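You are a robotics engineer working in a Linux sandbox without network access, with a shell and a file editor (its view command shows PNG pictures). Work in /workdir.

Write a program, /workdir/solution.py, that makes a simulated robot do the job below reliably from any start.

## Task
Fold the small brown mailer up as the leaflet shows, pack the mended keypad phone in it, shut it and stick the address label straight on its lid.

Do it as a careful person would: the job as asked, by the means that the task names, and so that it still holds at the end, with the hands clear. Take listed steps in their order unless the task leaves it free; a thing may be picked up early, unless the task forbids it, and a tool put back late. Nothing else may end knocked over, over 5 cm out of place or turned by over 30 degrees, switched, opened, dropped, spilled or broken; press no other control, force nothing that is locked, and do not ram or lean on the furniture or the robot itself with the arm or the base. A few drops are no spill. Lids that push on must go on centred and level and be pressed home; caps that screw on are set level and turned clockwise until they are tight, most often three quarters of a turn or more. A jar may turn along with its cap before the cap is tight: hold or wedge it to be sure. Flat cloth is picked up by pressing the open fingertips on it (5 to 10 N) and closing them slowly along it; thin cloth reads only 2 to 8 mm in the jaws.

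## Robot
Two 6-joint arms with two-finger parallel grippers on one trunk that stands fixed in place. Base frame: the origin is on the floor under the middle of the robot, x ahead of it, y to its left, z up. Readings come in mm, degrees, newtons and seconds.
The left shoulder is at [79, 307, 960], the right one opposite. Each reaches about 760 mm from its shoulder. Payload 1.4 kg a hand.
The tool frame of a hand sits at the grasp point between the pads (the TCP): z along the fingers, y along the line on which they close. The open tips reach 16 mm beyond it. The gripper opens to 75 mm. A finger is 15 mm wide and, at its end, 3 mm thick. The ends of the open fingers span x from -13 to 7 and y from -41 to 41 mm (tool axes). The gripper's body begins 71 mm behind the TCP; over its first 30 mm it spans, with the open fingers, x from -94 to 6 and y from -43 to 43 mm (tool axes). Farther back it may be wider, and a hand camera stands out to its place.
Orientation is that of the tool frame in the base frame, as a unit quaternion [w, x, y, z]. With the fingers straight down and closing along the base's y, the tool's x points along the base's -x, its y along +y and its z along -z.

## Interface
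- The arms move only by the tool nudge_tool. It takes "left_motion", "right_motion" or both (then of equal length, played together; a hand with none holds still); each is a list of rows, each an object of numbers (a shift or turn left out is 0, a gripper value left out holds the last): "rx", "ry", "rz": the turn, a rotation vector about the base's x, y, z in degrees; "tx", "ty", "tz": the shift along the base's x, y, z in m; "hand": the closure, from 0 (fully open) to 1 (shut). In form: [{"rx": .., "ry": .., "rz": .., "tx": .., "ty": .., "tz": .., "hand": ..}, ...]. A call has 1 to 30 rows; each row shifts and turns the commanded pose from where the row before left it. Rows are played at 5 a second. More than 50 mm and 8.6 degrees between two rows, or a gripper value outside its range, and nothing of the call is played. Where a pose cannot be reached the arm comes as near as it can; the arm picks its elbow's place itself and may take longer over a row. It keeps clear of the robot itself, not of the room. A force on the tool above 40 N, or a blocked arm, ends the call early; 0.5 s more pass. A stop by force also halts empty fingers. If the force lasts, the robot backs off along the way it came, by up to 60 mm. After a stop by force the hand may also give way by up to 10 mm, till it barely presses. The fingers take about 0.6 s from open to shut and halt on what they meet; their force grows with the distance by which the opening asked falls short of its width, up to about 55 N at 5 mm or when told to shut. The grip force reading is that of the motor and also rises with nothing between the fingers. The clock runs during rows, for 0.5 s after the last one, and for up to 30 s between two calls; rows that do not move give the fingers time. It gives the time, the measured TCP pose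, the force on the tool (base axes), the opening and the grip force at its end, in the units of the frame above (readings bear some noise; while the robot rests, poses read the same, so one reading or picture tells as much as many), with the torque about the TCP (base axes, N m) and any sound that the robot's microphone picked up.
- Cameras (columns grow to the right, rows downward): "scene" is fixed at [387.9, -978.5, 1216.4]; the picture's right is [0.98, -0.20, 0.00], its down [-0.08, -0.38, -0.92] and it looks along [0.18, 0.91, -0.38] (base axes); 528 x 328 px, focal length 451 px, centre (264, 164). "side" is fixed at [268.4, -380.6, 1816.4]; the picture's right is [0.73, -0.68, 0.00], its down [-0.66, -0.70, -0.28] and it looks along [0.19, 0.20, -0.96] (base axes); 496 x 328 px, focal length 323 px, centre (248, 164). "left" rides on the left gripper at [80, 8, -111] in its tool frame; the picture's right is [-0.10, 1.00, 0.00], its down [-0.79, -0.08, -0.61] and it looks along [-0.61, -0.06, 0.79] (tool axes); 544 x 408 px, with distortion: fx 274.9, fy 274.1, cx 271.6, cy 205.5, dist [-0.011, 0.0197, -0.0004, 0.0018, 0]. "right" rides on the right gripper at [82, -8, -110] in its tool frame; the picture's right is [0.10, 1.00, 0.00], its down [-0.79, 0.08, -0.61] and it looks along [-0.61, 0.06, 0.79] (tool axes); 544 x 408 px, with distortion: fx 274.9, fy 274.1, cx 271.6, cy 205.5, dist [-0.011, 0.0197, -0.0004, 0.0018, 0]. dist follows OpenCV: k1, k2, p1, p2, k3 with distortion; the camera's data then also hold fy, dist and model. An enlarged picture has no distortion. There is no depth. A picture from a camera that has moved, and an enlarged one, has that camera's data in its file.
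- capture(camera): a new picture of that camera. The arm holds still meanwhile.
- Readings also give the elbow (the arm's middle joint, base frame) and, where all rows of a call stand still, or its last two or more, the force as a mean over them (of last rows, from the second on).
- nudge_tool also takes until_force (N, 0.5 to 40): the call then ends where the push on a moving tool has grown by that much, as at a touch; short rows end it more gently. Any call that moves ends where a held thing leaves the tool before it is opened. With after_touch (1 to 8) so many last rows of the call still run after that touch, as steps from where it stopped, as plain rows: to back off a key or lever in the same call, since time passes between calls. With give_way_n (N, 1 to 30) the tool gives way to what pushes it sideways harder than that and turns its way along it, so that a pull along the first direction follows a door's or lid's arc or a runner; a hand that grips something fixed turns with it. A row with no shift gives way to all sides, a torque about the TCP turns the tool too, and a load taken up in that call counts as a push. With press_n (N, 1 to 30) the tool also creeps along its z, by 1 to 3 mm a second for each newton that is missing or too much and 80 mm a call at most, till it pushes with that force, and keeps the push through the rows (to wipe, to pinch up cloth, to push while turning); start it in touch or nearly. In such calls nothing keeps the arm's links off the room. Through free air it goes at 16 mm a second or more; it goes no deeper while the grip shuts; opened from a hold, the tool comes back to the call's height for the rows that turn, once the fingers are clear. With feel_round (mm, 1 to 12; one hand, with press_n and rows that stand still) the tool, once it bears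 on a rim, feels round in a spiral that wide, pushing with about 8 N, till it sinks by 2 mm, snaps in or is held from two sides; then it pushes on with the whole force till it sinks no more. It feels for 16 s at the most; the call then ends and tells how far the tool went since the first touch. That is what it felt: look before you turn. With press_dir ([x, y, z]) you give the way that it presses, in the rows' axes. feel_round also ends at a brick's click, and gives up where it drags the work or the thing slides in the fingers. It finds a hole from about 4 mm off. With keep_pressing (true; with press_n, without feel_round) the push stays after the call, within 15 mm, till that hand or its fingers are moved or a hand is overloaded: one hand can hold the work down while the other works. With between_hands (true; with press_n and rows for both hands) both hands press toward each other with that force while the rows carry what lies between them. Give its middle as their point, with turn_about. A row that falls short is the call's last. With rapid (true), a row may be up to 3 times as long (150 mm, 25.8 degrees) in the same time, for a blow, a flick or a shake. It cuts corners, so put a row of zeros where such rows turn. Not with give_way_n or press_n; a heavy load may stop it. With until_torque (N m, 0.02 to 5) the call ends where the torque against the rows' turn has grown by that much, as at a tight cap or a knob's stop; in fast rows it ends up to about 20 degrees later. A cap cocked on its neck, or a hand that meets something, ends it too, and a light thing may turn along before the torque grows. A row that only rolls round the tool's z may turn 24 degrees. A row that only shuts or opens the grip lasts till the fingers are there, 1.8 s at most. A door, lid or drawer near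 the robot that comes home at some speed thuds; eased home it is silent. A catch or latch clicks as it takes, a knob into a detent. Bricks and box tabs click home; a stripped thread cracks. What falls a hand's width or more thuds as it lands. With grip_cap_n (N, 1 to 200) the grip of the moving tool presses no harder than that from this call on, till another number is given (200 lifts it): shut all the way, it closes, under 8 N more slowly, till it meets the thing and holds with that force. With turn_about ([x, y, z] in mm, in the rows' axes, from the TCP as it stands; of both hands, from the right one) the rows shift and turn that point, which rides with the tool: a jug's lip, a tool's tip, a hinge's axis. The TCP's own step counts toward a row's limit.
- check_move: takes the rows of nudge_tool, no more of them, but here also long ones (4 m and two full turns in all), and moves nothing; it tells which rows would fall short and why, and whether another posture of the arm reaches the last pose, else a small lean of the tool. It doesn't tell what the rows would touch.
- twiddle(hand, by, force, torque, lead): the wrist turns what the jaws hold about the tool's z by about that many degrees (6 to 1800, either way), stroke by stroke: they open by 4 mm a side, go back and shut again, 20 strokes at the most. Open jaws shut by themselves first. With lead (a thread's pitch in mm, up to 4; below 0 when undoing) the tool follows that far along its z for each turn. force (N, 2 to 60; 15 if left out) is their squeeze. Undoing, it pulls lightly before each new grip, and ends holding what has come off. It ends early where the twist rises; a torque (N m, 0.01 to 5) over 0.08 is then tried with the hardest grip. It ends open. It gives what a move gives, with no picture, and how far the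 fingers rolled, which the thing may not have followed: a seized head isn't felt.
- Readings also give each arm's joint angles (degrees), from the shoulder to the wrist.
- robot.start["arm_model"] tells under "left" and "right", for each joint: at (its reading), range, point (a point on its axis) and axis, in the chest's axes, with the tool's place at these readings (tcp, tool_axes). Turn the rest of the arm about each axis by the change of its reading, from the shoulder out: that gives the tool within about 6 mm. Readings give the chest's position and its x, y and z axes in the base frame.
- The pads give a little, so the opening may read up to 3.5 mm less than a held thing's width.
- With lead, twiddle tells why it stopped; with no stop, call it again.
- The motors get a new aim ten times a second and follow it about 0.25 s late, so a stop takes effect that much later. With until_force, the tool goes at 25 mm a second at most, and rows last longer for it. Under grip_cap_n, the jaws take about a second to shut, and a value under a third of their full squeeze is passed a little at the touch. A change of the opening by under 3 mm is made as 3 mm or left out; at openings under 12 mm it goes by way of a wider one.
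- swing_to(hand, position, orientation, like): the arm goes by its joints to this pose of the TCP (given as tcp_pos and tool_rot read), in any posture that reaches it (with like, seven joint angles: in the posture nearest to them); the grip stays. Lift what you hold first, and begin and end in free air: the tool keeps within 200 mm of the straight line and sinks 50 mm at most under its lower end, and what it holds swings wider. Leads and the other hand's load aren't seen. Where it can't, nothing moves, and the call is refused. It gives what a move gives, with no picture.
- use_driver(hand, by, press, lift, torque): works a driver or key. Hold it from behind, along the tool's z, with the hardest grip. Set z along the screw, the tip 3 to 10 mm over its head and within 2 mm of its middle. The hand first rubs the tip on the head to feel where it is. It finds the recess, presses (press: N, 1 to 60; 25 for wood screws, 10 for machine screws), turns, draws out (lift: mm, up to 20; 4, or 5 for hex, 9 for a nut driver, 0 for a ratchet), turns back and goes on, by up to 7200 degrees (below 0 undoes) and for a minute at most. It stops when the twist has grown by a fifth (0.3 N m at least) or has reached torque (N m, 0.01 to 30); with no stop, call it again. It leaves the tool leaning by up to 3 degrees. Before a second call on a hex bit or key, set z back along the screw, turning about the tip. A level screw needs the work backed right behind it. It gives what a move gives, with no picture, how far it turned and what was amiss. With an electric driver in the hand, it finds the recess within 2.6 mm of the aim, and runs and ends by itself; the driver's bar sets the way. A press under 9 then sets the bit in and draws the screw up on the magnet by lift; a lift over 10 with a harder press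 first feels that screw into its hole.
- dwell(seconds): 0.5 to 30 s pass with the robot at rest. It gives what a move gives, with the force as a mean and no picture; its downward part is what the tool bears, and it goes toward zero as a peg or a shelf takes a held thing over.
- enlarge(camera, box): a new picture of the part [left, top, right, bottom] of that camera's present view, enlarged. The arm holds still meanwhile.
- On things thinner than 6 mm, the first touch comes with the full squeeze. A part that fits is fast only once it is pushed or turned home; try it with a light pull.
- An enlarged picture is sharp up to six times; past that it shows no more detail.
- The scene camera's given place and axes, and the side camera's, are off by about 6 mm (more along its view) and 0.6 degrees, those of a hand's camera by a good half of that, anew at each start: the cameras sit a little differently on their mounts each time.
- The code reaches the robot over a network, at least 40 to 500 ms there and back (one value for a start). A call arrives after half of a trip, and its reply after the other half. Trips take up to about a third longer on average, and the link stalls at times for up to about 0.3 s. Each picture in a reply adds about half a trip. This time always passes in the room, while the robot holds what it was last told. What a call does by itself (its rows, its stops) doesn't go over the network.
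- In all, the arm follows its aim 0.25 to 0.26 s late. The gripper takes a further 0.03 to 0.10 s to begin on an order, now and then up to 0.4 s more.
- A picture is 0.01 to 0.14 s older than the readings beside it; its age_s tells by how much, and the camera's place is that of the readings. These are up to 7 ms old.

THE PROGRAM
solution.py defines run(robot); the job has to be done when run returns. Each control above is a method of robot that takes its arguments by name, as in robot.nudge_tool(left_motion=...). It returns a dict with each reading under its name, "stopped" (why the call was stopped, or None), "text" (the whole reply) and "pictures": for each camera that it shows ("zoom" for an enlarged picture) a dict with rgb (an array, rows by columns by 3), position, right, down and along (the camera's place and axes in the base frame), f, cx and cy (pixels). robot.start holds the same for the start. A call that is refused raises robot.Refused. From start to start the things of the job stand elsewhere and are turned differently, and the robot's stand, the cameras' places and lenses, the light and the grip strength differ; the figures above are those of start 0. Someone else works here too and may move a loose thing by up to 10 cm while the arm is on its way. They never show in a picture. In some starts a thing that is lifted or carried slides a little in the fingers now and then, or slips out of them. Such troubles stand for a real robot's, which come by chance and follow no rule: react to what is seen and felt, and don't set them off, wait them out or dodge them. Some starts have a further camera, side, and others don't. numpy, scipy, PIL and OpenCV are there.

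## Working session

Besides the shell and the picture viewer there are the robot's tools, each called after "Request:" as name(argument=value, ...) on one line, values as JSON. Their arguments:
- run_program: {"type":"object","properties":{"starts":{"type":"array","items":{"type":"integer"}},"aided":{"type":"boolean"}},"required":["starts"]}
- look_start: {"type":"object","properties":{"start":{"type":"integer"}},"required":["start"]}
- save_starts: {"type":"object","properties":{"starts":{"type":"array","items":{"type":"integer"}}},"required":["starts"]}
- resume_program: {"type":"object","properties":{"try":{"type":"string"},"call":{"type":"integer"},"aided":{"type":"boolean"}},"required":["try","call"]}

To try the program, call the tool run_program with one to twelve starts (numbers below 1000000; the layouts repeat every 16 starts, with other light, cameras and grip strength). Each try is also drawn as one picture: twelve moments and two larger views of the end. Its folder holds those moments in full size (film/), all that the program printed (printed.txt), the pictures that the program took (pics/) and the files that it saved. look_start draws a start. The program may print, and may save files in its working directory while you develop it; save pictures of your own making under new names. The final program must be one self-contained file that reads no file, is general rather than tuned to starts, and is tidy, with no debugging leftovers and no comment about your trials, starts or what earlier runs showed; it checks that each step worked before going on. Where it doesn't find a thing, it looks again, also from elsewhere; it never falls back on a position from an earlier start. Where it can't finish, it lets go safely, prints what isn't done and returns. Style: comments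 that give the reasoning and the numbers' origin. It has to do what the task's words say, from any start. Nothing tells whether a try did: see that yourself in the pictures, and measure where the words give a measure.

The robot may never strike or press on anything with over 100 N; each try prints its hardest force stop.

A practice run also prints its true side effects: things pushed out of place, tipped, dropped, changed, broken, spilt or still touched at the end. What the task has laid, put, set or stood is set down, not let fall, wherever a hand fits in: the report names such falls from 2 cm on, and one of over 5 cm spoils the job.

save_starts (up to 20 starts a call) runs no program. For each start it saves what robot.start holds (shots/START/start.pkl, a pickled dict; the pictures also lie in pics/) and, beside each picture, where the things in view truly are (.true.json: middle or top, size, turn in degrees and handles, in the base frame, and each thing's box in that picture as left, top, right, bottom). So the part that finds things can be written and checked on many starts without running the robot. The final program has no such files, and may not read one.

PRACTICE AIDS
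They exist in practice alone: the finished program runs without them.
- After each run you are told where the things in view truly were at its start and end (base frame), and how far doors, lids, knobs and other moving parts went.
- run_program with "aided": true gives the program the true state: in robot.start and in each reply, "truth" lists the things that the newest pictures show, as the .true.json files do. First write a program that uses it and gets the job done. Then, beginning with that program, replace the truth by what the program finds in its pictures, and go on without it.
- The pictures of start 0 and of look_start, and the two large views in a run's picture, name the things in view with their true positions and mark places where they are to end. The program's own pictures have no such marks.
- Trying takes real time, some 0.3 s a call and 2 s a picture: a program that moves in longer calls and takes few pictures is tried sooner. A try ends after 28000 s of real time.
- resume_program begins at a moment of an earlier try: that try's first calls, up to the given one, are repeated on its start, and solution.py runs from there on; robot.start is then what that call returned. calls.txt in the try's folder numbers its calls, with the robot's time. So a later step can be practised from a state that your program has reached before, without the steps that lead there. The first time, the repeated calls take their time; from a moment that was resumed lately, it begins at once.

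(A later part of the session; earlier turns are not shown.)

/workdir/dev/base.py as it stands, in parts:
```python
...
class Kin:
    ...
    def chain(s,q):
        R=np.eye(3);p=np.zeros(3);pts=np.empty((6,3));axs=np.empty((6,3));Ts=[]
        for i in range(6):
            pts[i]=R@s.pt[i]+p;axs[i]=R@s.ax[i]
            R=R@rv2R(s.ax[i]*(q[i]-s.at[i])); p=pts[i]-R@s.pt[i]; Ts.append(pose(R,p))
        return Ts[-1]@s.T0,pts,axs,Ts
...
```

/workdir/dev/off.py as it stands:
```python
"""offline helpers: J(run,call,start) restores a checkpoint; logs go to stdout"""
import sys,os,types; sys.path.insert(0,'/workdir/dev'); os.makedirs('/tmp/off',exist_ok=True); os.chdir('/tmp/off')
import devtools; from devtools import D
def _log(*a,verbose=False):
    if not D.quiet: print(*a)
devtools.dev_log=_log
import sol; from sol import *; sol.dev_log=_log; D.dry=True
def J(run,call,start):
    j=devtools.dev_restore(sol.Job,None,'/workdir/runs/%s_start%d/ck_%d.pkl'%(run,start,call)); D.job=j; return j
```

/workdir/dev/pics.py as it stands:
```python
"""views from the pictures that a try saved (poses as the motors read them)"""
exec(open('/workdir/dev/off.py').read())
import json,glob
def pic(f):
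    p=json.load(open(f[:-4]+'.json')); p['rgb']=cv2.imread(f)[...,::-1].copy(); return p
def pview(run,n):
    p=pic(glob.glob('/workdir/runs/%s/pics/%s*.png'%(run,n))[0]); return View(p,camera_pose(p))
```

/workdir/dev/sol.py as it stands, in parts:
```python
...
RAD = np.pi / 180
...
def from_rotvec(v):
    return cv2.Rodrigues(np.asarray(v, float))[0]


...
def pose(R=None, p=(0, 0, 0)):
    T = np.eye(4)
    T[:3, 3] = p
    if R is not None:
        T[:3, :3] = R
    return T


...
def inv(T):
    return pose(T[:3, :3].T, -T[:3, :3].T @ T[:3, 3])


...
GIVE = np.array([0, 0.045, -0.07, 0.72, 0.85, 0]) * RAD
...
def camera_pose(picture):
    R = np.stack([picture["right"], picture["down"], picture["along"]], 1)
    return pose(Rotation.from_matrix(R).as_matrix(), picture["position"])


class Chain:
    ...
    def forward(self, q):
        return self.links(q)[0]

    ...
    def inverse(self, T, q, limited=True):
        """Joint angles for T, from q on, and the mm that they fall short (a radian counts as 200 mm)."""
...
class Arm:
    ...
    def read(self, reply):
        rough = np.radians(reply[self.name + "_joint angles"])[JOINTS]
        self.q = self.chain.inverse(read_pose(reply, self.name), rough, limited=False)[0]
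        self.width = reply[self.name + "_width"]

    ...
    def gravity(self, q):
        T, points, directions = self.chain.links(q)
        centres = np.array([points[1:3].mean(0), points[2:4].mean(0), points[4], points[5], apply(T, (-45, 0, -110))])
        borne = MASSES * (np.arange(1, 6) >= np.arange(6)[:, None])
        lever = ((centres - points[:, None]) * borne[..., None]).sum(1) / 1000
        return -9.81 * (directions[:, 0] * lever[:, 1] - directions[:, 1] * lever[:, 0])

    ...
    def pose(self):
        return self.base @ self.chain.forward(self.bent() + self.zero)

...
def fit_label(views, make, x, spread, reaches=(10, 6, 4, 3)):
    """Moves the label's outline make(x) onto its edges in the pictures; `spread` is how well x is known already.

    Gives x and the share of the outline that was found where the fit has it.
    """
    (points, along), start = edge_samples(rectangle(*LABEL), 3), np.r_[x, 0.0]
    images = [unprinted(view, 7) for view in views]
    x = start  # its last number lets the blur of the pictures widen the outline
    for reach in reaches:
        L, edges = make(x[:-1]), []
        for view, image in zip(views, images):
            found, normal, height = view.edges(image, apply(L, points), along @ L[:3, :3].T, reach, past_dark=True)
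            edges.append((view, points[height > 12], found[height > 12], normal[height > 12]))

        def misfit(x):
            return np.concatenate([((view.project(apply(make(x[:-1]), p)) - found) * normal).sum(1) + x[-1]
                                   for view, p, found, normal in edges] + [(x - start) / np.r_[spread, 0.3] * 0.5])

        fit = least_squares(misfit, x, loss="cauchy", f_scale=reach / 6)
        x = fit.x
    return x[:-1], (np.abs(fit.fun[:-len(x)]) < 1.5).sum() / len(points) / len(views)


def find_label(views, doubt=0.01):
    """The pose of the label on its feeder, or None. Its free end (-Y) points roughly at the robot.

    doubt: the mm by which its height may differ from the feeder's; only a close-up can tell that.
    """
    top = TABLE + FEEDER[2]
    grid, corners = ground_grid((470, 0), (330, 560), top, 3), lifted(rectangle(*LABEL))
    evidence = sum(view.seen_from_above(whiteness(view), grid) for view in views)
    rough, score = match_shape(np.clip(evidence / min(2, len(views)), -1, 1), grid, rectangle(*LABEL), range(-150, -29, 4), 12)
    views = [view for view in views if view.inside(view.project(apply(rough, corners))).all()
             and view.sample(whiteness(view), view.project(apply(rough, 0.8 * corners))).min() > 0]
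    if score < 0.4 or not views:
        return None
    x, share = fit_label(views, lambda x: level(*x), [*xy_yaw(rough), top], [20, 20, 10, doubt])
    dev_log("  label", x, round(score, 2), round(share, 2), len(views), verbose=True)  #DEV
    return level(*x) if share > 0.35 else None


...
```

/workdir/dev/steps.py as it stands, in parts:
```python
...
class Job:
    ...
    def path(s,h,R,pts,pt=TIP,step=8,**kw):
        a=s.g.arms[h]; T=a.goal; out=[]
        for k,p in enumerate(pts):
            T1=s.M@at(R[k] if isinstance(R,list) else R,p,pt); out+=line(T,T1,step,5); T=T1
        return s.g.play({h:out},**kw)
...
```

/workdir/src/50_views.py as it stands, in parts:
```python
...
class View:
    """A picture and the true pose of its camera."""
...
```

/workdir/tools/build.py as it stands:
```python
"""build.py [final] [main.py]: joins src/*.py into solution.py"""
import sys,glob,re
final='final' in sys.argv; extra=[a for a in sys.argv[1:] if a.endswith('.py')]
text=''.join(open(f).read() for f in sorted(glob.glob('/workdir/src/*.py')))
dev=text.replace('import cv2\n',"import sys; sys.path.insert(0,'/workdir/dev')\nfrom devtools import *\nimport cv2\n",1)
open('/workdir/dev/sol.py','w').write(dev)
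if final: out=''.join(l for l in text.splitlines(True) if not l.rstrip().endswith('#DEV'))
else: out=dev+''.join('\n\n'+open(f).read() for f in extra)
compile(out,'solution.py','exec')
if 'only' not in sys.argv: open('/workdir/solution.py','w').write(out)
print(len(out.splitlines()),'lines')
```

```bash
cd /workdir; python3 tools/build.py only; ls runs/082_start23/ck_* | tail -3; cat > /tmp/w/cu.py <<'E'
exec(open('/workdir/dev/pics.py').read())
import re
D.quiet=True
def calibrated(job,p,side):
    a=job.arms[side]; T=camera_pose(p)@inv(a.nominal_mount)
    best=None
    for q0 in (a.goal_q,a.chain.home,a.chain.home+[1.2,0,0,0,0,0],a.chain.home+[-1.2,0,0,0,0,0],a.chain.home+[0,-.5,.5,0,.5,1.5]):
        q,e=a.chain.inverse(T,np.array(q0))
        if best is None or e<best[1]: best=(q,e)
    q=best[0]; return a.base@a.chain.forward(q+GIVE*a.gravity(q)+a.zero)@a.mount,q,best[1]
for r in sorted(glob.glob('/workdir/runs/08[1-3]_*')):
    log=open(r+'/log.txt').read()
    if 'in hand' not in log: continue
    run,s=r.split('/')[-1].split('_start'); s=int(s)
    ck=max(int(f.split('_')[-1][:-4]) for f in glob.glob(r+'/ck_*.pkl')); job=J(run,ck,s)
    fs=sorted(glob.glob(r+'/pics/*.png')); names=[f.split('/')[-1][4:-4] for f in fs]
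    k=max(i for i in range(1,len(fs)-2) if names[i]=='right' and names[i-1]=='zoom' and names[i+1]=='zoom')
    p=pic(fs[k]); T,q,e=calibrated(job,p,1); v=View(p,T); L=find_label([v],3)
    x,share=fit_label([v],lambda x:L@pose(from_rotvec(x[3:]*RAD),x[:3]),np.zeros(6),[30,30,30,9,9,9],(6,4,3,3))
    print(s,fs[k][-13:],'q',np.degrees(q).round(),'e%.0f'%e,'level',L[:3,3],'free',x,round(share,2),re.findall(r'in hand (\[.*\])',log)[0])
E
python3 /tmp/w/cu.py
```

```text
2660 lines
runs/082_start23/ck_752.pkl
runs/082_start23/ck_79.pkl
runs/082_start23/ck_95.pkl
11 604_right.png q [  4.  10. 152. -40.  78. -94.] e0 level [ 552.1 -250.3  815.4] free [-0.5  1.2 -0.9  0.4  0.1 -0.1] 0.98 [ 1.2 -3.6  1.1 -0.8  0.7 -0.5]
19 927_right.png q [ 17. -24. 163.   3. 117. -56.] e0 level [ 392.3 -366.   810. ] free [ 1.8 -8.5  7.4  0.7 -0.5 -0.2] 1.0 [ 9.  -8.7  4.2  0.9 -1.1 -6.3]
23 778_right.png q [ 63.  14. 135.  53. 143.  29.] e0 level [ 328.3 -277.1  806.8] free [  2.7 -16.5  11.2   1.    0.   -0.3] 0.96 [  1.2 -12.8   3.5  -0.3  -0.7  -3.1]
28 628_right.png q [  2.  17. 142. -35.  80. -94.] e0 level [ 599.2 -273.8  815.5] free [-0.1  0.6 -0.4  0.5 -0.  -0.2] 0.99 [ 5.6  4.8  3.2 -0.2  0.4 -0.8]
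34 921_right.png q [ 38. -25. 160.  19. 127. -39.] e0 level [ 353.  -322.5  816.2] free [ 0.6 -1.9  2.   0.8 -0.1 -0.2] 1.0 [ 8.  -4.3 -0.   1.5 -0.9 -7.5]
32 637_right.png q [-20.   3. 161. -38.  75. -97.] e0 level [ 487.6 -434.   817.1] free [-0.6  1.5 -1.   0.7  0.3 -0.2] 0.97 [ 2.3 -0.6  2.6 -0.9  0.7 -0.7]
33 657_right.png q [ 21.  29. 117. -10. 128. -56.] e0 level [ 582.1 -308.6  817.6] free [-0.2  0.8 -0.4  0.8 -0.3 -0.3] 1.0 [-3.8  0.8  2.6  0.   0.4  1.6]
36 667_right.png q [ 38.  22. 126.   5. 141. -38.] e0 level [ 504.1 -249.7  817.7] free [-0.1  1.  -0.3  1.  -0.2 -0.4] 0.99 [-1.5  2.5  3.5  0.8  0.1  1.1]
38 623_right.png q [   2.   21.  136.  -33.   72. -101.] e0 level [ 607.1 -240.3  816. ] free [-0.5  1.3 -1.   0.5  0.1 -0.1] 0.96 [-0.4  1.4  1.   0.6 -0.3  0.9]
41 814_right.png q [ 67.  -2. 154.  -2. 144. -32.] e0 level [ 369.8 -179.4  815.1] free [ 0.6 -1.2  1.1  0.6 -0.4 -0.3] 1.0 [-4.6 -0.4  3.  -0.9  0.4  0.3]
42 651_right.png q [ 26.  11. 149. -32. 117. -67.] e0 level [ 522.7 -253.4  815.4] free [ 0.   0.3 -0.   0.6 -0.3 -0.3] 1.0 [ 0.7 -0.5  2.2 -0.1  0.4 -0.9]
```

```bash
cd /workdir; cat > /tmp/w/cu2.py <<'E'
src=open('/tmp/w/cu.py').read(); exec(src[:src.index('for r in sorted')])
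import inspect
def variant(b0,bs):
    s=inspect.getsource(sol.fit_label).replace('np.r_[x, 0.0]','np.r_[x, %f]'%b0).replace('np.r_[spread, 0.3]','np.r_[spread, %f]'%bs).replace('return x[:-1],','return x,')
    g=dict(vars(sol)); exec(s,g); return g['fit_label']
for r in sorted(glob.glob('/workdir/runs/0[78]*_*')):
    if not os.path.exists(r+'/log.txt'): continue
    log=open(r+'/log.txt').read()
    if 'in hand' not in log or 'close-up' not in log: continue
    run,s=r.split('/')[-1].split('_start'); s=int(s)
    try:
        ck=max(int(f.split('_')[-1][:-4]) for f in glob.glob(r+'/ck_*.pkl')); job=J(run,ck,s)
        fs=sorted(glob.glob(r+'/pics/*.png')); names=[f.split('/')[-1][4:-4] for f in fs]
        k=max(i for i in range(1,len(fs)-2) if names[i]=='right' and names[i-1]=='zoom' and names[i+1] in('zoom','left'))
        p=pic(fs[k]); T,q,e=calibrated(job,p,1); v=View(p,T); L=find_label([v],3); L[0]
    except Exception as e: continue
    out=[]
    for b0,bs,t in ((0,.3,.01),(0,.3,9),(-.4,.01,.01),(-.4,.02,2)):
        x,share=variant(b0,bs)([v],lambda x:L@pose(from_rotvec(x[3:]*RAD),x[:3]),np.zeros(6),[30,30,30,t,t,9],(6,4,3,3))
        out.append('y%5.1f z%5.1f b%5.2f |'%(x[1],x[2]+L[2,3]-815,x[-1]))
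    print(run,'%2d'%s,*out,re.findall(r'in hand (\[.*\])',log)[0])
E
python3 /tmp/w/cu2.py
```

```text
076  4 y -0.3 z  2.3 b-0.05 | y  1.6 z  1.0 b-0.01 | y -2.1 z  3.6 b-0.40 | y -0.4 z  2.5 b-0.40 | [-0.6 -0.8  2.1 -0.2 -0.2 -0.1]
077 21 y  1.7 z -9.0 b 2.25 | y -9.8 z -0.3 b-0.00 | y  1.9 z -9.2 b 2.29 | y-11.9 z  1.3 b-0.40 | [ 3.5  2.4  0.4 -1.2 -0.5 -1.9]
077 24 y -0.1 z  0.3 b 0.09 | y -0.1 z  0.5 b-0.01 | y -2.6 z  2.2 b-0.40 | y -2.1 z  2.0 b-0.40 | [ 0.  -0.6  2.4 -0.3  0.  -0.2]
077 27 y  0.3 z -3.0 b 0.06 | y  0.5 z -3.1 b 0.05 | y -2.1 z -1.1 b-0.40 | y -2.0 z -1.2 b-0.40 | [ 3.2  0.8  1.6 -0.6  0.9 -0.2]
077 31 y  3.6 z-10.9 b 2.56 | y-13.7 z  1.6 b 0.04 | y  3.9 z-11.1 b 2.59 | y-16.2 z  3.4 b-0.40 | [ 2.9 -0.6  0.4  0.1 -0.6 -3. ]
078 26 y -0.3 z  1.7 b 0.04 | y  0.5 z  1.1 b 0.06 | y -2.6 z  3.4 b-0.40 | y -2.2 z  3.2 b-0.40 | [-0.7  0.9  2.  -0.7  0.6 -0.7]
078 30 y  1.0 z -3.9 b 1.48 | y -6.7 z  1.5 b-0.01 | y  1.2 z -4.0 b 1.50 | y -8.7 z  2.9 b-0.40 | [ 1.3 -0.4 -0.8 -5.6  0.6 -0.4]
079 28 y -0.1 z  0.5 b 0.09 | y  0.9 z -0.2 b 0.04 | y -2.6 z  2.4 b-0.40 | y -1.4 z  1.6 b-0.40 | [ 2.5  2.1  1.9 -0.   0.3 -0.4]
081 11 y -0.1 z  0.4 b 0.01 | y  1.2 z -0.5 b 0.06 | y -2.2 z  2.1 b-0.40 | y -1.3 z  1.5 b-0.40 | [ 1.2 -3.6  1.1 -0.8  0.7 -0.5]
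082 19 y  2.0 z -6.7 b 2.29 | y -8.5 z  2.4 b-0.01 | y  2.3 z -6.9 b 2.32 | y-10.2 z  3.9 b-0.40 | [ 9.  -8.7  4.2  0.9 -1.1 -6.3]
082 23 y  2.2 z -9.6 b 2.65 | y-16.5 z  3.0 b-0.04 | y  2.3 z -9.7 b 2.66 | y-18.4 z  4.3 b-0.40 | [  1.2 -12.8   3.5  -0.3  -0.7  -3.1]
082 28 y -0.2 z  0.6 b 0.09 | y  0.6 z  0.1 b 0.02 | y -2.7 z  2.5 b-0.40 | y -1.6 z  1.8 b-0.40 | [ 5.6  4.8  3.2 -0.2  0.4 -0.8]
082 34 y -2.4 z  3.4 b 0.13 | y -1.9 z  3.1 b 0.00 | y -4.6 z  5.3 b-0.40 | y -3.6 z  4.6 b-0.40 | [ 8.  -4.3 -0.   1.5 -0.9 -7.5]
083 32 y -0.4 z  2.3 b 0.01 | y  1.5 z  1.0 b 0.04 | y -2.5 z  4.0 b-0.40 | y -0.9 z  2.8 b-0.40 | [ 2.3 -0.6  2.6 -0.9  0.7 -0.7]
083 33 y -0.5 z  3.0 b-0.02 | y  0.8 z  2.3 b 0.02 | y -2.3 z  4.4 b-0.40 | y -1.3 z  3.9 b-0.40 | [-3.8  0.8  2.6  0.   0.4  1.6]
083 36 y -0.4 z  3.1 b 0.01 | y  1.0 z  2.4 b 0.01 | y -2.7 z  4.8 b-0.40 | y -1.3 z  4.1 b-0.40 | [-1.5  2.5  3.5  0.8  0.1  1.1]
083 38 y -0.2 z  1.1 b-0.07 | y  1.3 z  0.0 b-0.00 | y -1.9 z  2.5 b-0.40 | y -0.7 z  1.6 b-0.40 | [-0.4  1.4  1.   0.6 -0.3  0.9]
083 41 y -0.5 z  0.5 b 0.24 | y -1.2 z  1.2 b 0.00 | y -3.6 z  2.8 b-0.40 | y -3.1 z  2.6 b-0.40 | [-4.6 -0.4  3.  -0.9  0.4  0.3]
083 42 y -0.2 z  0.5 b 0.10 | y  0.3 z  0.4 b 0.01 | y -3.0 z  2.5 b-0.40 | y -2.1 z  2.1 b-0.40 | [ 0.7 -0.5  2.2 -0.1  0.4 -0.9]
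```

```bash
cd /workdir; cat src/90_job.py src/88_stations.py
```

```text
# ---------------------------------------------------------------------------------------------------- the job
ESSENTIAL = ("prop_back", "lift_side", "roll_side", "pack", "shut_lid", "press_lid")  # what follows makes no sense without these


class Job(Stager):
    def __init__(self, robot):
        super().__init__(robot)
        self.tries, self.slides = Counter(), Counter()
        self.packed, self.label_offset = False, None

    def to_do(self):
        """The steps that the mailer still needs, in order: method, arguments and most tries."""
        a = self.angles
        if not self.packed and self.beyond_grip(self.phone):
            yield "draw_phone", (), 4
        if not (self.latched(-1) or self.latched(1)):
            if a["back"] < 22:
                for name in ("Lin", "Rin", "front"):
                    if a[name] < (20 if name == "front" else 17):
                        yield "pinch", (name,), 7
                if a["front"] < 30:
                    yield "lift_front", (), 4
                yield "prop_back", (), 4
            ears = [a[letter + ear] for letter in "LR" for ear in ("fear", "bear")]
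            if max(ears) < 45:
                if a["back"] < 62:
                    yield "raise_back", (), 3
                if a["front"] < 72:
                    yield "raise_front", (), 3
        for side in (1, -1):
            for wall in ("back", "front"):
                if a[LETTER[side] + wall[0] + "ear"] < 70 and not self.latched(side):
                    yield "fold_ear", (side, wall), 3
        for side in (-1, 1):
            if not self.latched(side):
                if a[LETTER[side] + "wing"] > 14:
                    yield "flatten_wing", (side,), 3
                if self.flap(side) < 16:
                    yield "pinch", (LETTER[side] + "in",), 10
                if a[LETTER[side] + "out"] < 25 and self.flap(side) < 85:
                    yield "lift_side", (side,), 4
                yield "roll_side", (side,), 5
        if not self.packed:
            yield "pack", (), 4
        if not lid_down(a):
            for side in (1, -1):
                if a[LETTER[side] + "wing"] < 78:  # it would land on the side wall
                    yield "fold_wing", (side,), 2 if a[LETTER[side] + "wing"] > 70 else 4
            if a["tuck"] < 42:
                yield "fold_tuck", (), 3
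            yield "shut_lid", (), 5
        elif not self.shut():
            yield "press_lid", (), 6
        if self.label_offset is None:
            yield "stick_label", (), 4

    def advance(self):
        """Does one thing toward the first step that is open. False if none is left that may be tried."""
        for name, arguments, most in self.to_do():
            if self.tries[name, arguments] < most:
                break
            if name in ESSENTIAL:
                return False
        else:
            return False

        def step():
            return getattr(self, name)(*arguments)

        dev_log(">>", name, *arguments)  #DEV
        goal = self.station(step) if self.slides[name, arguments] < 6 else None
        if not self.packed and self.tries["carry_phone"] < 5:
            spot = self.phone_place([xy_yaw(self.M)] if goal is None else self.way(goal, ["phone"])[0])
            if spot is not None:
                dev_log("  move phone", xy_yaw(spot))  #DEV
                self.tries["carry_phone"] += 1
                list(self.carry_phone(spot))
                return True
        if goal is not None:
            self.slides[name, arguments] += 1
            way, leeway = self.way(goal)
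            dev_log("  way", round(leeway))  #DEV
            if (leeway > -5 or self.rate(step) == np.inf) and np.linalg.norm((way[-1] - way[0]) * (1, 1, 3)) > 15:
                self.slide(way)
                return True
        self.tries[name, arguments] += 1
        list(step())
        return True

    def withdraw(self):
        """After a step that went wrong: no more load, fingers open, hands up. A stop also halts the fingers."""
        for arm in self.arms.values():
            if arm.pose()[2, 3] < TABLE + 215:
                opening = min(OPEN, arm.width + 25)
                for _ in range(4):
                    try:
                        self.go(arm, [arm.pose()] * 3, opening, cap=20, rest=0)
                        self.via(arm, [shift(arm.goal, 45 * EZ - 30 * arm.goal[:3, 2])], step=12, rest=0)
                        break
                    except Failed:
                        continue

    def take_stock(self, everything):
        """Looks at the mailer and at what is in it and on it; after a mishap, for the other things as well."""
        views = self.look()
        if not self.packed:
            seen = find_phone(views)
            dev_log("  phone seen", None if seen is None else xy_yaw(inv(self.phone) @ seen), verbose=True)  #DEV
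            if everything or (seen is not None and np.linalg.norm(seen[:2, 3] - self.phone[:2, 3]) > 25):
                with suppress(Lost):  # the lid may hide it; the hand looks again before it takes it
                    self.note_phone(self.search(find_phone, "phone"))
                dev_log("  phone found", xy_yaw(self.phone))  #DEV
            corners = apply(inv(self.M) @ self.phone, lifted(rectangle(*PHONE[:2])))
            self.packed = self.latched(-1) and self.latched(1) and (np.abs(corners[:, :2]) < (88, 55)).all()
            if self.packed:
                self.blocks = self.all_but("phone")
        if self.tries["stick_label", ()] and self.label_offset is None:
            self.label_offset = self.label_on_lid(views)
            if self.label_offset is None:
                self.note_label(self.search(find_label, "label"))
        self.park()

    def finish(self):
        """A whole job takes some 35 rounds."""
        mishaps = 0
        for _ in range(120):
            try:
                self.take_stock(mishaps > 0)
                dev_checkpoint(self)  #DEV
                if not self.advance():
                    return
                mishaps = 0
            except Failed as failure:
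                dev_log("  FAILED", failure)  #DEV
                mishaps += 1
                if isinstance(failure, Lost) or mishaps == 8:
                    raise
                print(f"Looking again: {str(failure).partition(' (the readings')[0]}")
                self.withdraw()

    def report(self):
        undone = {"the mailer is not folded up": not (self.latched(-1) and self.latched(1)),
                  "the phone is not packed": not self.packed, "the lid is not shut": not self.shut(),
                  "the label is not on the lid": self.label_offset is None,
                  "the label is askew": self.label_offset is not None and abs(self.label_offset[2]) > 8}
        print("Not done: " + ", ".join(text for text in undone if undone[text]) if any(undone.values()) else "Done.")


def run(robot):
    job = Job(robot)
    try:
        job.survey()
        job.finish()
    except (Failed, robot.Refused) as failure:
        print(f"Giving up: {failure}")
        job.withdraw()
    job.report()


# ---------------------------------------------------------------------------------------------------- making room
SLIDE_N, SLIDE_MU = 8, 0.4
DRAG_TURNS = [(15, -10, 15), (15, 0, 15), (24, 14, 55)]
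HOME = np.array([410, 10, -88])  # x, y and yaw of the mailer that suit both arms in nearly all steps
RIMS = {name: edge_samples(panel.outline.points, 25)[0] for name, panel in PANELS.items()}
WORK_AREA = Outline(mirrored([(150, -115), (250, -65), (250, 170), (110, 260)]))  # where the hands come low


class Stager(Labeller):
    """Moves the mailer to where the next step has room, and the phone out of the way."""

    def leeway(self, places, ignore=()):
        """The mm that the mailer has to spare at places (x, y, yaw): to other things, and before it tips off the bench."""
        points = np.vstack([apply(F, RIMS[name]) for name, F in frames(self.angles).items()])
        points = spread_out(points, places, TABLE + CARD)
        gaps = [places[..., 0] - self.near - 60, self.left - 90 - places[..., 1]]
        for name, block in self.all_but(*ignore).items():
            gap = block_gap(points, block)  # each point of the rim that is inside a thing counts as 8 mm too deep
            gaps.append(gap.min(-1) + (12 if name == "trunk" else -8 * (gap == 0).sum(-1)))
        return np.min(gaps, 0)

    def way(self, goal, ignore=()):
        """The best of many ways to slide the mailer to a place, each through two others; and its leeway."""
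        rng, start, middle = np.random.default_rng(0), xy_yaw(self.M), np.array([0, 45, 0])

        def moved(places, sign):  # the blank needs least room when it turns about its middle
            return places + sign * (turned("ZX", places[..., 2], 0) @ middle)

        turn = wrap(goal[2] - start[2])
        ends = [moved(np.array([start, (*goal[:2], start[2] + t)]), 1) for t in (turn, turn - 360 * np.sign(turn))[:1 + (abs(turn) > 100)]]
        keys, t = np.array([np.linspace(*pair, 4) for pair in ends]), np.linspace(0, 1, 7)[1:, None]
        allowance = max(0, 15 - self.leeway(start, ignore)) * np.linspace(1, -1, 3 * len(t)).clip(0)  # to get out of a tight spot
        for spread in (1.5, 0.6, 0.3):
            keys = np.repeat(keys, 150, 0)
            scatter = spread * (np.arange(len(keys)) % 150 / 150)[:, None, None]
            keys[:, 1:3] += rng.normal(0, (45, 60, abs(turn) / 5), (len(keys), 2, 3)) * scatter
            ways = moved((keys[:, :-1, None] * (1 - t) + keys[:, 1:, None] * t).reshape(len(keys), -1, 3), -1)
            leeway = (self.leeway(ways, ignore) + allowance).min(1)
            lengths = np.linalg.norm(np.diff(keys, axis=1) * (1, 1, 2), axis=-1).sum(1)
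            merit = (np.minimum(leeway, 20) - lengths / 40).reshape(-1, 150)
            keys, k = keys[merit.argmax(1) + 150 * np.arange(len(merit))], merit.argmax()
            if leeway[k] > 12:
                break
        return np.vstack([start, ways[k]]), leeway[k]

    def slide(self, way):
        """Moves the mailer along the first part of a way, as far as the hands can turn with it."""
        way = way[:max(2, np.sum(np.maximum.accumulate(np.abs(way[:, 2] - way[0, 2])) < 80))]
        places = np.array([self.M] + [T for a, b in zip(way, way[1:]) for T in line(level(*a), level(*b), 10, 4)])
        sampled = np.linspace(0, len(places) - 1, 4).astype(int)
        (self.shove if self.angles["front"] > 65 and not self.shut() else self.drag)(places, sampled, [self.angles] + [{}] * 3)
        self.M = places[-1]

    def drag(self, places, sampled, states):
        """Drags the mailer under the fingertips of both hands. It only turns along if they are far apart."""
        grid = ground_grid((0, 70), (180, 160), 0, 20).reshape(-1, 3)
        spots = np.vstack([grid[PANELS[name].outline.distance(grid) < -12] for name, F in frames(self.angles).items() if F[2, 2] > cos(5)])
        if self.shut():
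            spots = lifted(rectangle(144, 30), LID_TOP)
        tips, middle = (np.stack([apply(T, points) for T in places], -2) for points in (spots, (0, 35, 0)))
        tips = tips[((tips[..., 0] > self.near + 20) & (tips[..., 1] < self.left - 20)).all(1)]  # over the bench
        paths, ways, first = {}, {}, None
        for side, arm in self.arms.items():
            # A hand that points away from its shoulder digs in or lifts off as it slides, so that is the last choice.
            turns, costs = AHEAD @ hand_turn(side, DRAG_TURNS), (0, 15, 60)
            grips = place(turns[:, None, None], tips).reshape(-1, len(places), 4, 4)
            spare = self.spare(arm, grips[:, sampled], 0, states)
            outward = np.minimum((side * (middle - tips)[..., 1]).min(1), 130)
            for k in np.argsort(np.add.outer(costs, -outward).ravel() - 8 * np.minimum(spare, 3))[:200]:
                spheres = body(arm, grips[k, sampled], 0)[0]
                if spare[k] > -12 and (first is None or apart(first, spheres) > 0):
                    break
            else:
                raise Failed(f"no room for the {arm.name} hand to slide the mailer")
            dev_log("  foothold", apply(inv(self.M), tips[k % len(tips), 0]), k // len(tips), round(spare[k]))  #DEV
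            paths[arm], ways[arm], first = grips[k], unit(np.diff(tips[k % len(tips)], axis=0)), spheres
        for arm, path in paths.items():
            self.hold(Hold(arm, inv(self.M) @ path[0], 0, SLIDE_N))
        self.together({arm: (list(path[1:]), 0, SLIDE_N * (SLIDE_MU * ways[arm] - EZ)) for arm, path in paths.items()})
        dev_log("  slid", xy_yaw(places[-1]), "tip lag", *[apply(arm.goal, TIP) - apply(arm.pose(), TIP) for arm in paths], verbose=True)  #DEV
        self.together({arm: ([arm.pose()] * 2, 0, [-SLIDE_N / 2 * EZ, 0 * EZ]) for arm in paths}, rest=0)
        for arm in paths:
            self.unhold(arm)

    def shove(self, places, sampled, states):
        """Takes the mailer by its upright front wall, beside the thumb notch, with the hand that has more room."""
        front, plans = min(self.angles["front"], 90), []
        for side, arm in self.arms.items():
            def make(x):
                turn = turned("XYZ", 90 - front, side * x[:, 0], side * 90) @ UPRIGHT
                grip = place(turn, self.spot("front", side * 38, -80, -CARD / 2, {}))
                return inv(self.M) @ places[sampled] @ grip[:, None]

            self.cramp = side * places[:, 1, 3].mean() / 50
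            try:
                grip = self.best(arm, make, [12], [22], 30, states, ["front"])[0][0]
                plans.append((self.cramp, side, grip))
            except Failed:
                continue
        if not plans:
            raise Failed("neither hand can slide the mailer")
        _, side, grip = min(plans)
        arm, grips = self.arms[side], places @ grip
        self.travel(arm, shift(grips[0], 50 * EZ), 30, cap=20, rest=0)
        self.via(arm, [grips[0]], step=12, free=True)
        self.stay(arm, 7, 0, rest=0)
        self.go(arm, list(grips[1:]), rest=2)
        self.stay(arm, 3, 30, rest=0)
        self.via(arm, [shift(grips[-1], 50 * EZ)], step=12, rest=0)

    def rate(self, step, **changes):
        """The room that a step would lack if things were otherwise, such as M, the mailer's place."""
        now = {name: getattr(self, name) for name in changes}
        vars(self).update(changes, cramp=0)
        try:
            next(step())
            return self.cramp
        except Failed:
            return np.inf
        finally:
            vars(self).update(now)

    def station(self, step):
        """A place where the step has clearly more room than it has here, or None."""
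        def awkward(p, ignore=()):  # near HOME the steps have margins that the model of the hands does not show
            x, y, yaw = p - HOME
            astray = np.linalg.norm([x, y / 2.5, wrap(yaw - y / 10) * 2.5])  # off the middle, it turns to face the robot
            if astray > 130:
                return np.inf
            cramp = self.rate(step, M=level(*p), blocks=self.all_but(*ignore))
            return cramp + max(0, astray - 18) / 3 + max(0, 8 - self.leeway(p, ignore))

        here = xy_yaw(self.M)
        cramp = awkward(here)
        if cramp <= 4:
            return None
        places = HOME + np.stack(np.meshgrid(range(-140, 81, 20), range(-120, 181, 30), range(-24, 25, 12)), -1).reshape(-1, 3)
        cost = np.linalg.norm((places - HOME) * (1, 0.4, 2.5), axis=1)
        places[:, 2] += (places[:, 1] - HOME[1]) // 10
        cost += 8 * np.maximum(0, 25 - self.leeway(places, ["phone"]))
        best, tried = (cramp - 4, None), []
        for p in places[np.argsort(cost)]:
            if best[0] <= 2 or len(tried) == 14:
                break
            if all(np.linalg.norm((p - q) * (1, 0.7, 2)) > 38 for q in tried):
                tried.append(p)
                best = min(best, (awkward(p, ["phone"]), p), key=lambda pair: pair[0])
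        dev_log("  station", here, np.round(cramp), "->", best, len(tried))  #DEV
        return best[1]

    def phone_place(self, way):
        """Where to put the phone: clear of the mailer's way and of the hands' work, and handy to pack. None if it is."""
        def rim(places):
            return spread_out(edge_samples(rectangle(*PHONE[:2]), 16)[0], places, TABLE + 8)

        def clear(places):
            shapes = [(WORK_AREA, way[-1], 10)] + [(BLANK_SHAPE, p, -10) for p in way]
            return np.min([shape.distance(apply(inv(level(*p)), rim(places))) + more for shape, p, more in shapes], (0, 2))

        def unhandy(phone):
            return self.rate(self.pack, M=level(*way[-1]), phone=phone)

        here = xy_yaw(self.phone)
        now = clear(here[None])[0] - 50 * (unhandy(self.phone) > 12)
        if now >= 3:
            return None
        grid = np.meshgrid(range(0, 360, 30), np.arange(self.near + 35, 640, 15), np.arange(-50, self.left - 30, 15), indexing="ij")
        places = np.stack([*grid[1:], grid[0]], -1).reshape(-1, 3)
        # The open fingers need 20 mm beside the phone, and the gripper's body 50 beside anything tall.
        gaps = [block_gap(rim(places), block).min(1) - 40 for block in self.all_but("phone").values()]
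        gaps += [rim(places)[..., 0].min(1) - self.near + 5, self.left - rim(places)[..., 1].max(1) + 5, clear(places)]
        grips = place(turned("ZX", places[:, 2], 0) @ hand_turn(-1, (5, 0, 90)), lifted(places[:, :2], TABLE))
        score = np.minimum(np.min(gaps + [3 * (posture(self.arms[-1], grips)[0] - 3)], 0), 20)
        order = [k for k in np.argsort(np.linalg.norm(places - here, axis=1) / 60 - score) if score[k] > now + 8]
        tried = []
        for p in places[order]:
            if len(tried) < 20 and all(np.linalg.norm((p - q) * (1, 1, 2)) > 55 for q in tried):
                tried.append(p)
                spot = level(*p, TABLE)
                if self.rate(lambda: self.carry_phone(spot)) < 6 and unhandy(spot) < 8:
                    dev_log("  phone clear", round(now), p, round(clear(p[None])[0]), len(tried), verbose=True)  #DEV
                    return spot
        dev_log("  no place for the phone", round(now), len(tried))  #DEV
        return None

    def beyond_grip(self, phone):
        """Whether a phone lies so far out that the hand, which may only lean along it, cannot take it."""
        far = np.linalg.norm((phone[:3, 3] - self.phone_hand().chain.points[0])[:2]) > 520
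        return far and self.rate(lambda: self.carry_phone(phone), phone=phone) > 12

    def draw_phone(self):
        """Draws the phone nearer under the fingertips, which may slant any way for this."""
        arm, rim = self.phone_hand(), edge_samples(rectangle(*PHONE[:2]), 16)[0]
        ways = [far * vector(-cos(a), sin(a), 0) for far in (50, 75, 100, 125) for a in (0, 25, -25, 50, -50, 75, -75)]
        for way in ways:
            points = np.vstack([apply(shift(self.phone, way * share), rim) for share in (0.5, 1)])
            gaps = [BLANK_SHAPE.distance(apply(inv(self.M), points))] + [block_gap(points, b) for b in self.all_but("phone").values()]
            if np.min(gaps) > 4 and points[:, 1].max() < self.left and not self.beyond_grip(shift(self.phone, way)):
                break
        else:
            raise Failed("there is no room to draw the phone nearer")
        tips = apply(self.phone, PHONE[2] * EZ) + np.array([35 * EZ, 0 * EZ, way])

        def make(x):
            return inv(self.M) @ place((AHEAD @ hand_turn(arm.side, x))[:, None], tips)

        blocks, self.blocks = self.blocks, self.all_but("phone")
        try:
            _, start, end = self.best(arm, make, [0, 35, 0], [35, 25, 70], 0)[0]
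        finally:
            self.blocks = blocks
        yield
        self.hold(Hold(arm, start, 0, SLIDE_N))
        self.via(arm, [self.M @ end], force=SLIDE_N * (SLIDE_MU * unit(way) - EZ))
        self.go(arm, [arm.pose()] * 2, 0, [-SLIDE_N / 2 * EZ, 0 * EZ], rest=0)
        self.unhold(arm)
        self.note_phone(self.search(find_phone, "phone"))
        dev_log("  drawn", way, xy_yaw(self.phone))  #DEV
```

```bash
cd /workdir; cat src/85_finishing.py
```

```text
# ---------------------------------------------------------------------------------------------------- packing and shutting
LID_TOP = 46.0  # height of the shut lid in the mailer's frame


class Packer(Folder):
    """The steps from the open box on."""

    def phone_hand(self):
        return self.arms[-1 if self.phone[1, 3] > -60 else 1]

    def carry_phone(self, target, most_roll=0, high=30, aside=(0, 0, 0)):
        """Takes the phone by its long sides and sets it down; rolled a little, the hand keeps off the upright lid."""
        arm, blocks, self.blocks = self.phone_hand(), self.blocks, self.all_but("phone")

        def ends(x):  # x: the hand's lean along the phone, the roll at the end, and which way round it takes the phone
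            grip = place(hand_turn(arm.side, vector(x[..., 0], 0, 90)), (0, 0, 3))
            roll = place(turned("XZ", x[..., 1], 0), vector(0, 0, PHONE[1] / 2 * sin(np.abs(x[..., 1]))), np.zeros(3))
            way_round = place(turned("XZ", 0, 180 * (x[..., 2] > 0)), (0, 0, 0), np.zeros(3))
            return self.phone @ way_round @ grip, target @ roll @ grip

        def make(x):
            return inv(self.M) @ np.stack([shift(T, EZ * up) for T in ends(x) for up in (70, 35, 0)], 1)

        try:
            take, put = ends(self.best(arm, make, [5, most_roll / 2, 0], [33, most_roll / 2, 1], [OPEN] * 3 + [60] * 3)[1])
        finally:
            self.blocks = blocks
        yield
        self.travel(arm, shift(take, 70 * EZ), OPEN, cap=200, rest=2)
        seen = find_phone([self.picture(arm)])
        x, y, yaw = (np.inf, 0, 0) if seen is None else xy_yaw(inv(self.phone) @ seen)
        dev_log("  phone close-up", np.array([x, y, yaw]), verbose=True)  #DEV
        if np.hypot(x, y) > 15 or abs(sin(yaw)) > sin(12):
            raise Failed("the phone is not where it was")
        take = self.phone @ level(x, y, wrap(2 * yaw) / 2, 0) @ inv(self.phone) @ take
        self.blocks = self.all_but("phone")
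        self.via(arm, [shift(take, 30 * EZ), take], step=12, free=True)
        self.stay(arm, 6, 0, cap=20)
        self.check_phone(arm)
        self.via(arm, [shift(take, high * EZ)], step=20)
        self.check_phone(arm)
        arm.cargo = apply(inv(put) @ target, edge_samples(rectangle(*PHONE[:2]), 20)[0])
        try:
            self.travel(arm, shift(put, high * EZ + aside), free=False)
        except Failed:  # back to where it came from, rather than let it fall
            put, target = take, self.phone
            self.travel(arm, shift(put, high * EZ), free=False)
        finally:
            arm.cargo = None
        self.check_phone(arm)
        self.via(arm, [shift(put, high * EZ), shift(put, 8 * EZ)], step=12)
        self.via(arm, [put], step=3)
        dev_peek(self, "set down")  #DEV
        self.stay(arm, 3, 62)
        self.via(arm, [shift(put, 70 * EZ)], step=20, rest=2)
        seen = find_phone([self.picture(arm)], target[2, 3])
        dev_log("  phone lies", None if seen is None else xy_yaw(inv(target) @ seen))  #DEV
        if seen is None:
            raise Failed("the phone is not where it was put")
        self.note_phone(seen)

    @staticmethod
    def check_phone(arm):
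        if abs(arm.width - PHONE[1]) > 7:
            raise Failed("the phone is not in the hand")

    def pack(self):
        """The hand comes in from the front: along the lid, it could catch an edge and drag the box away."""
        return self.carry_phone(self.M @ pose(None, (0, -2, 0)), 12, 75, -30 * self.M[:3, 1])

    def twist(self, name, side, last, rest, grip, like, span, also=lambda u: {}):
        """Clamps a flap of the lid and turns the wrist about its crease, so that the lid itself bears no load.

        grip(x) is the point to clamp; x[0] slants the fingers in the flap's plane.
        """
        arm, bent = self.arms[side], self.angles[name]

        def key(u, x):
            creases = {name: u, **also(u)}
            turn = turned("ZX", -side * x[..., 0], 0) @ axes(-EY, side * EX)
            T = frames(self.state(**creases))[name] @ place(turn, vector(*grip(x), -CARD / 2))
            return Touch(T, T[..., :3, 2], creases)

        plan = Plan(self, arm, key, [(bent, 55), (bent, 0)], np.linspace(bent, last, 7), [(rest, 0), (rest, 55)], like, span,
                    [name], wide=38)
        hold = (self.plan_rail if self.latched(-side) else self.plan_floor)(self.arms[-side], plan.space)
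        yield
        self.approach(plan)
        self.hold(hold)
        self.enter(plan)
        self.stay(arm, 7, 0)
        dev_log("  clamp", arm.width, verbose=True)  #DEV
        self.through(arm, [plan.at(u) for u in np.linspace(bent, last, int(abs(last - bent) / 7) + 2)[1:]], step=8, turn=8)
        dev_peek(self, "twisted")  #DEV
        self.rig.dwell(5 if name == "tuck" else 15)
        self.through(arm, [plan.at(u) for u in np.linspace(last, rest, int(abs(last - rest) / 8) + 2)[1:]], step=8, turn=8, rest=0)
        self.stay(arm, 2, plan.wide, rest=0)
        self.leave(plan)
        self.unhold(hold.arm)
        self.angles[name] = rest

    def fold_wing(self, side, last=146, rest=86):
        return self.twist(LETTER[side] + "wing", side, last, rest, lambda x: (side * x[..., 2], x[..., 1]), [42, 172, 106], [8, 4, 2])

    def flatten_wing(self, side):
        """A wing that has got bent forward too early stands in the way of the side wall's top."""
        return self.fold_wing(side, -10 - 0.7 * self.angles[LETTER[side] + "wing"], 0)

    def fold_tuck(self):
        """The wrist cannot turn far enough by itself, so the lid is leaned back for the last part."""
        lid = self.angles["lid"]
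        return self.twist("tuck", -1, 100, 55, lambda x: (-x[..., 1], 222), [30, 0], [15, 25],
                          lambda u: {"lid": np.interp(u, (65, 100), (lid, -24))})

    def shut_lid(self):
        """Takes lid and tuck flap between the fingers like a V, swings that down into the box and presses it home."""
        arm, lid, tuck = self.arms[-1], min(self.angles["lid"], 20), self.angles["tuck"]
        swung = min(self.angles["lid"] - lid, 40)  # a lid that was down before has not sprung back all the way
        # Lid and tuck, the front finger's stand-off, the gap behind the lid, the distance from the crease, more tilt.
        table = [(lid, tuck, 22, 14, 33, 16), (lid, tuck, 7, 14, 33, 10), (max(lid, 4), max(70, tuck), 1, 14, 31, 4),
                 (max(lid, 7), max(92, tuck + 8), 1, 12, 30, 0), (max(lid, 12), 107, 0, 7, 30, 0), (20, 119, 0, 0, 30, 0)]

        def key(u, x):
            """Up to stage 5 the V forms; from there on u - 5 is the angle by which it has swung down."""
            a, b, off, gap, r, more = between(table, u)
            creases, turn = {"lid": a, "tuck": b}, hand_turn(-1, vector(x[..., 0], x[..., 1] + more, 90))
            p, behind = self.spot("tuck", 8, 207 + r, off, creases), self.spot("lid", 8, 207, gap, creases)
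            normal = frames(self.state(**creases))["lid"][:3, 2]
            opening = (behind - p) @ normal / (turn[..., 1] @ normal)
            point, swing = TIP - EY * opening[..., None] / 2, max(u - 5, swung)
            T = about((0, 54, 46.5), EX, swing) @ place(turn, p, point)
            return Touch(T, -EZ, {"lid": a + swing, "tuck": b}, opening - 3 * (u > 5), point)

        plan = Plan(self, arm, key, [(0,), (1,)], (2, 3, 4, 5, 20, 40, 62), [], [10, -8], [15, 12], ["tuck", "lid", "front"])
        yield
        self.approach(plan, cap=40)
        self.enter(plan, step=10)
        self.exact(arm, plan.at(1).point)
        force = self.guide(plan, (1, 2, 3, 4, 5), -2 * EZ, 14, 3.5, EY)
        self.work(arm, [plan.at(5).pose] * 2, plan.at(5.01).opening, force, rest=0)
        self.work(arm, [plan.at(u).pose for u in np.linspace(5, 17, 4)[1:] + swung], None, -3.2 * EZ)
        dev_peek(self, "swung")  #DEV
        # The hand turns no faster than the lid comes down: an overfolded tuck would not press on the front wall.
        self.follow(plan, 17 + swung, 62, 9, 0, 2.6, most=10, tolerance=5)
        self.press_home(arm, plan.at(62).pose, 57)
        self.angles.update(lid=90, tuck=90)

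    def press_lid(self):
        """The tuck flap is in, but the lid has come up again. The longer it is held down, the less it springs."""
        arm, lid = self.arms[-1], self.angles["lid"]
        plan = Plan(self, arm, self.sweeping(arm, "lid", -20, 190, lid - 1, 90, 0), [(lid, 5, 0, 0, 45), (lid, 5)], (lid, 90),
                    [(90, 50)], [20, 10, 40] * 2, [20, 20, 50] * 2, ["lid", "tuck", "front"])
        yield
        self.approach(plan)
        self.enter(plan)
        self.follow(plan, lid, 90, 9, 0.2, 3, most=12, push=-EZ)
        self.work(arm, [plan.at(90).pose] * 2, None, -15 * EZ)
        self.rig.dwell(30)
        self.stay(arm, 3, None, [-8 * EZ, -3 * EZ, 0 * EZ], rest=0)
        self.leave(plan)
        self.angles["lid"] = 90

    def shut(self):
        return self.angles["lid"] + self.angles["back"] > 174

    def press_home(self, arm, T, tilt):
        """The finger on the lid stays and presses, while the other one opens out of the way over the front wall."""
        on_lid, upright = apply(T, TIP + EY * arm.width / 2), rot(EX, -tilt) @ T[:3, :3]
        depth = on_lid[2] - LID_TOP - 2
        # The hand's tilt, the opening, how far the finger has sunk, and its force.
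        table = [(tilt, arm.width, 0, 3), (30, arm.width + 2, 0, 3), (15, arm.width + 9, 0, 3), (6, 44, 2, 3),
                 (6, 56, 10, 4), (6, 56, depth, 7), (6, 56, depth, 15)]
        for u in range(1, len(table)):
            tilts, openings, sunk, forces = np.transpose([between(table, v) for v in (u - 0.67, u - 0.33, u)])
            points = TIP + EY * openings[:, None] / 2
            self.work(arm, place(turned("XZ", tilts, 0) @ upright, on_lid - EZ * sunk[:, None], points), openings,
                      -EZ * forces[:, None], points)
            dev_peek(self, "home %d" % u)  #DEV
        self.rig.dwell(15)
        self.stay(arm, 3, None, [-8 * EZ, -3 * EZ, 0 * EZ], rest=0)
        self.via(arm, [shift(arm.goal, 70 * EZ)], rest=0)
```

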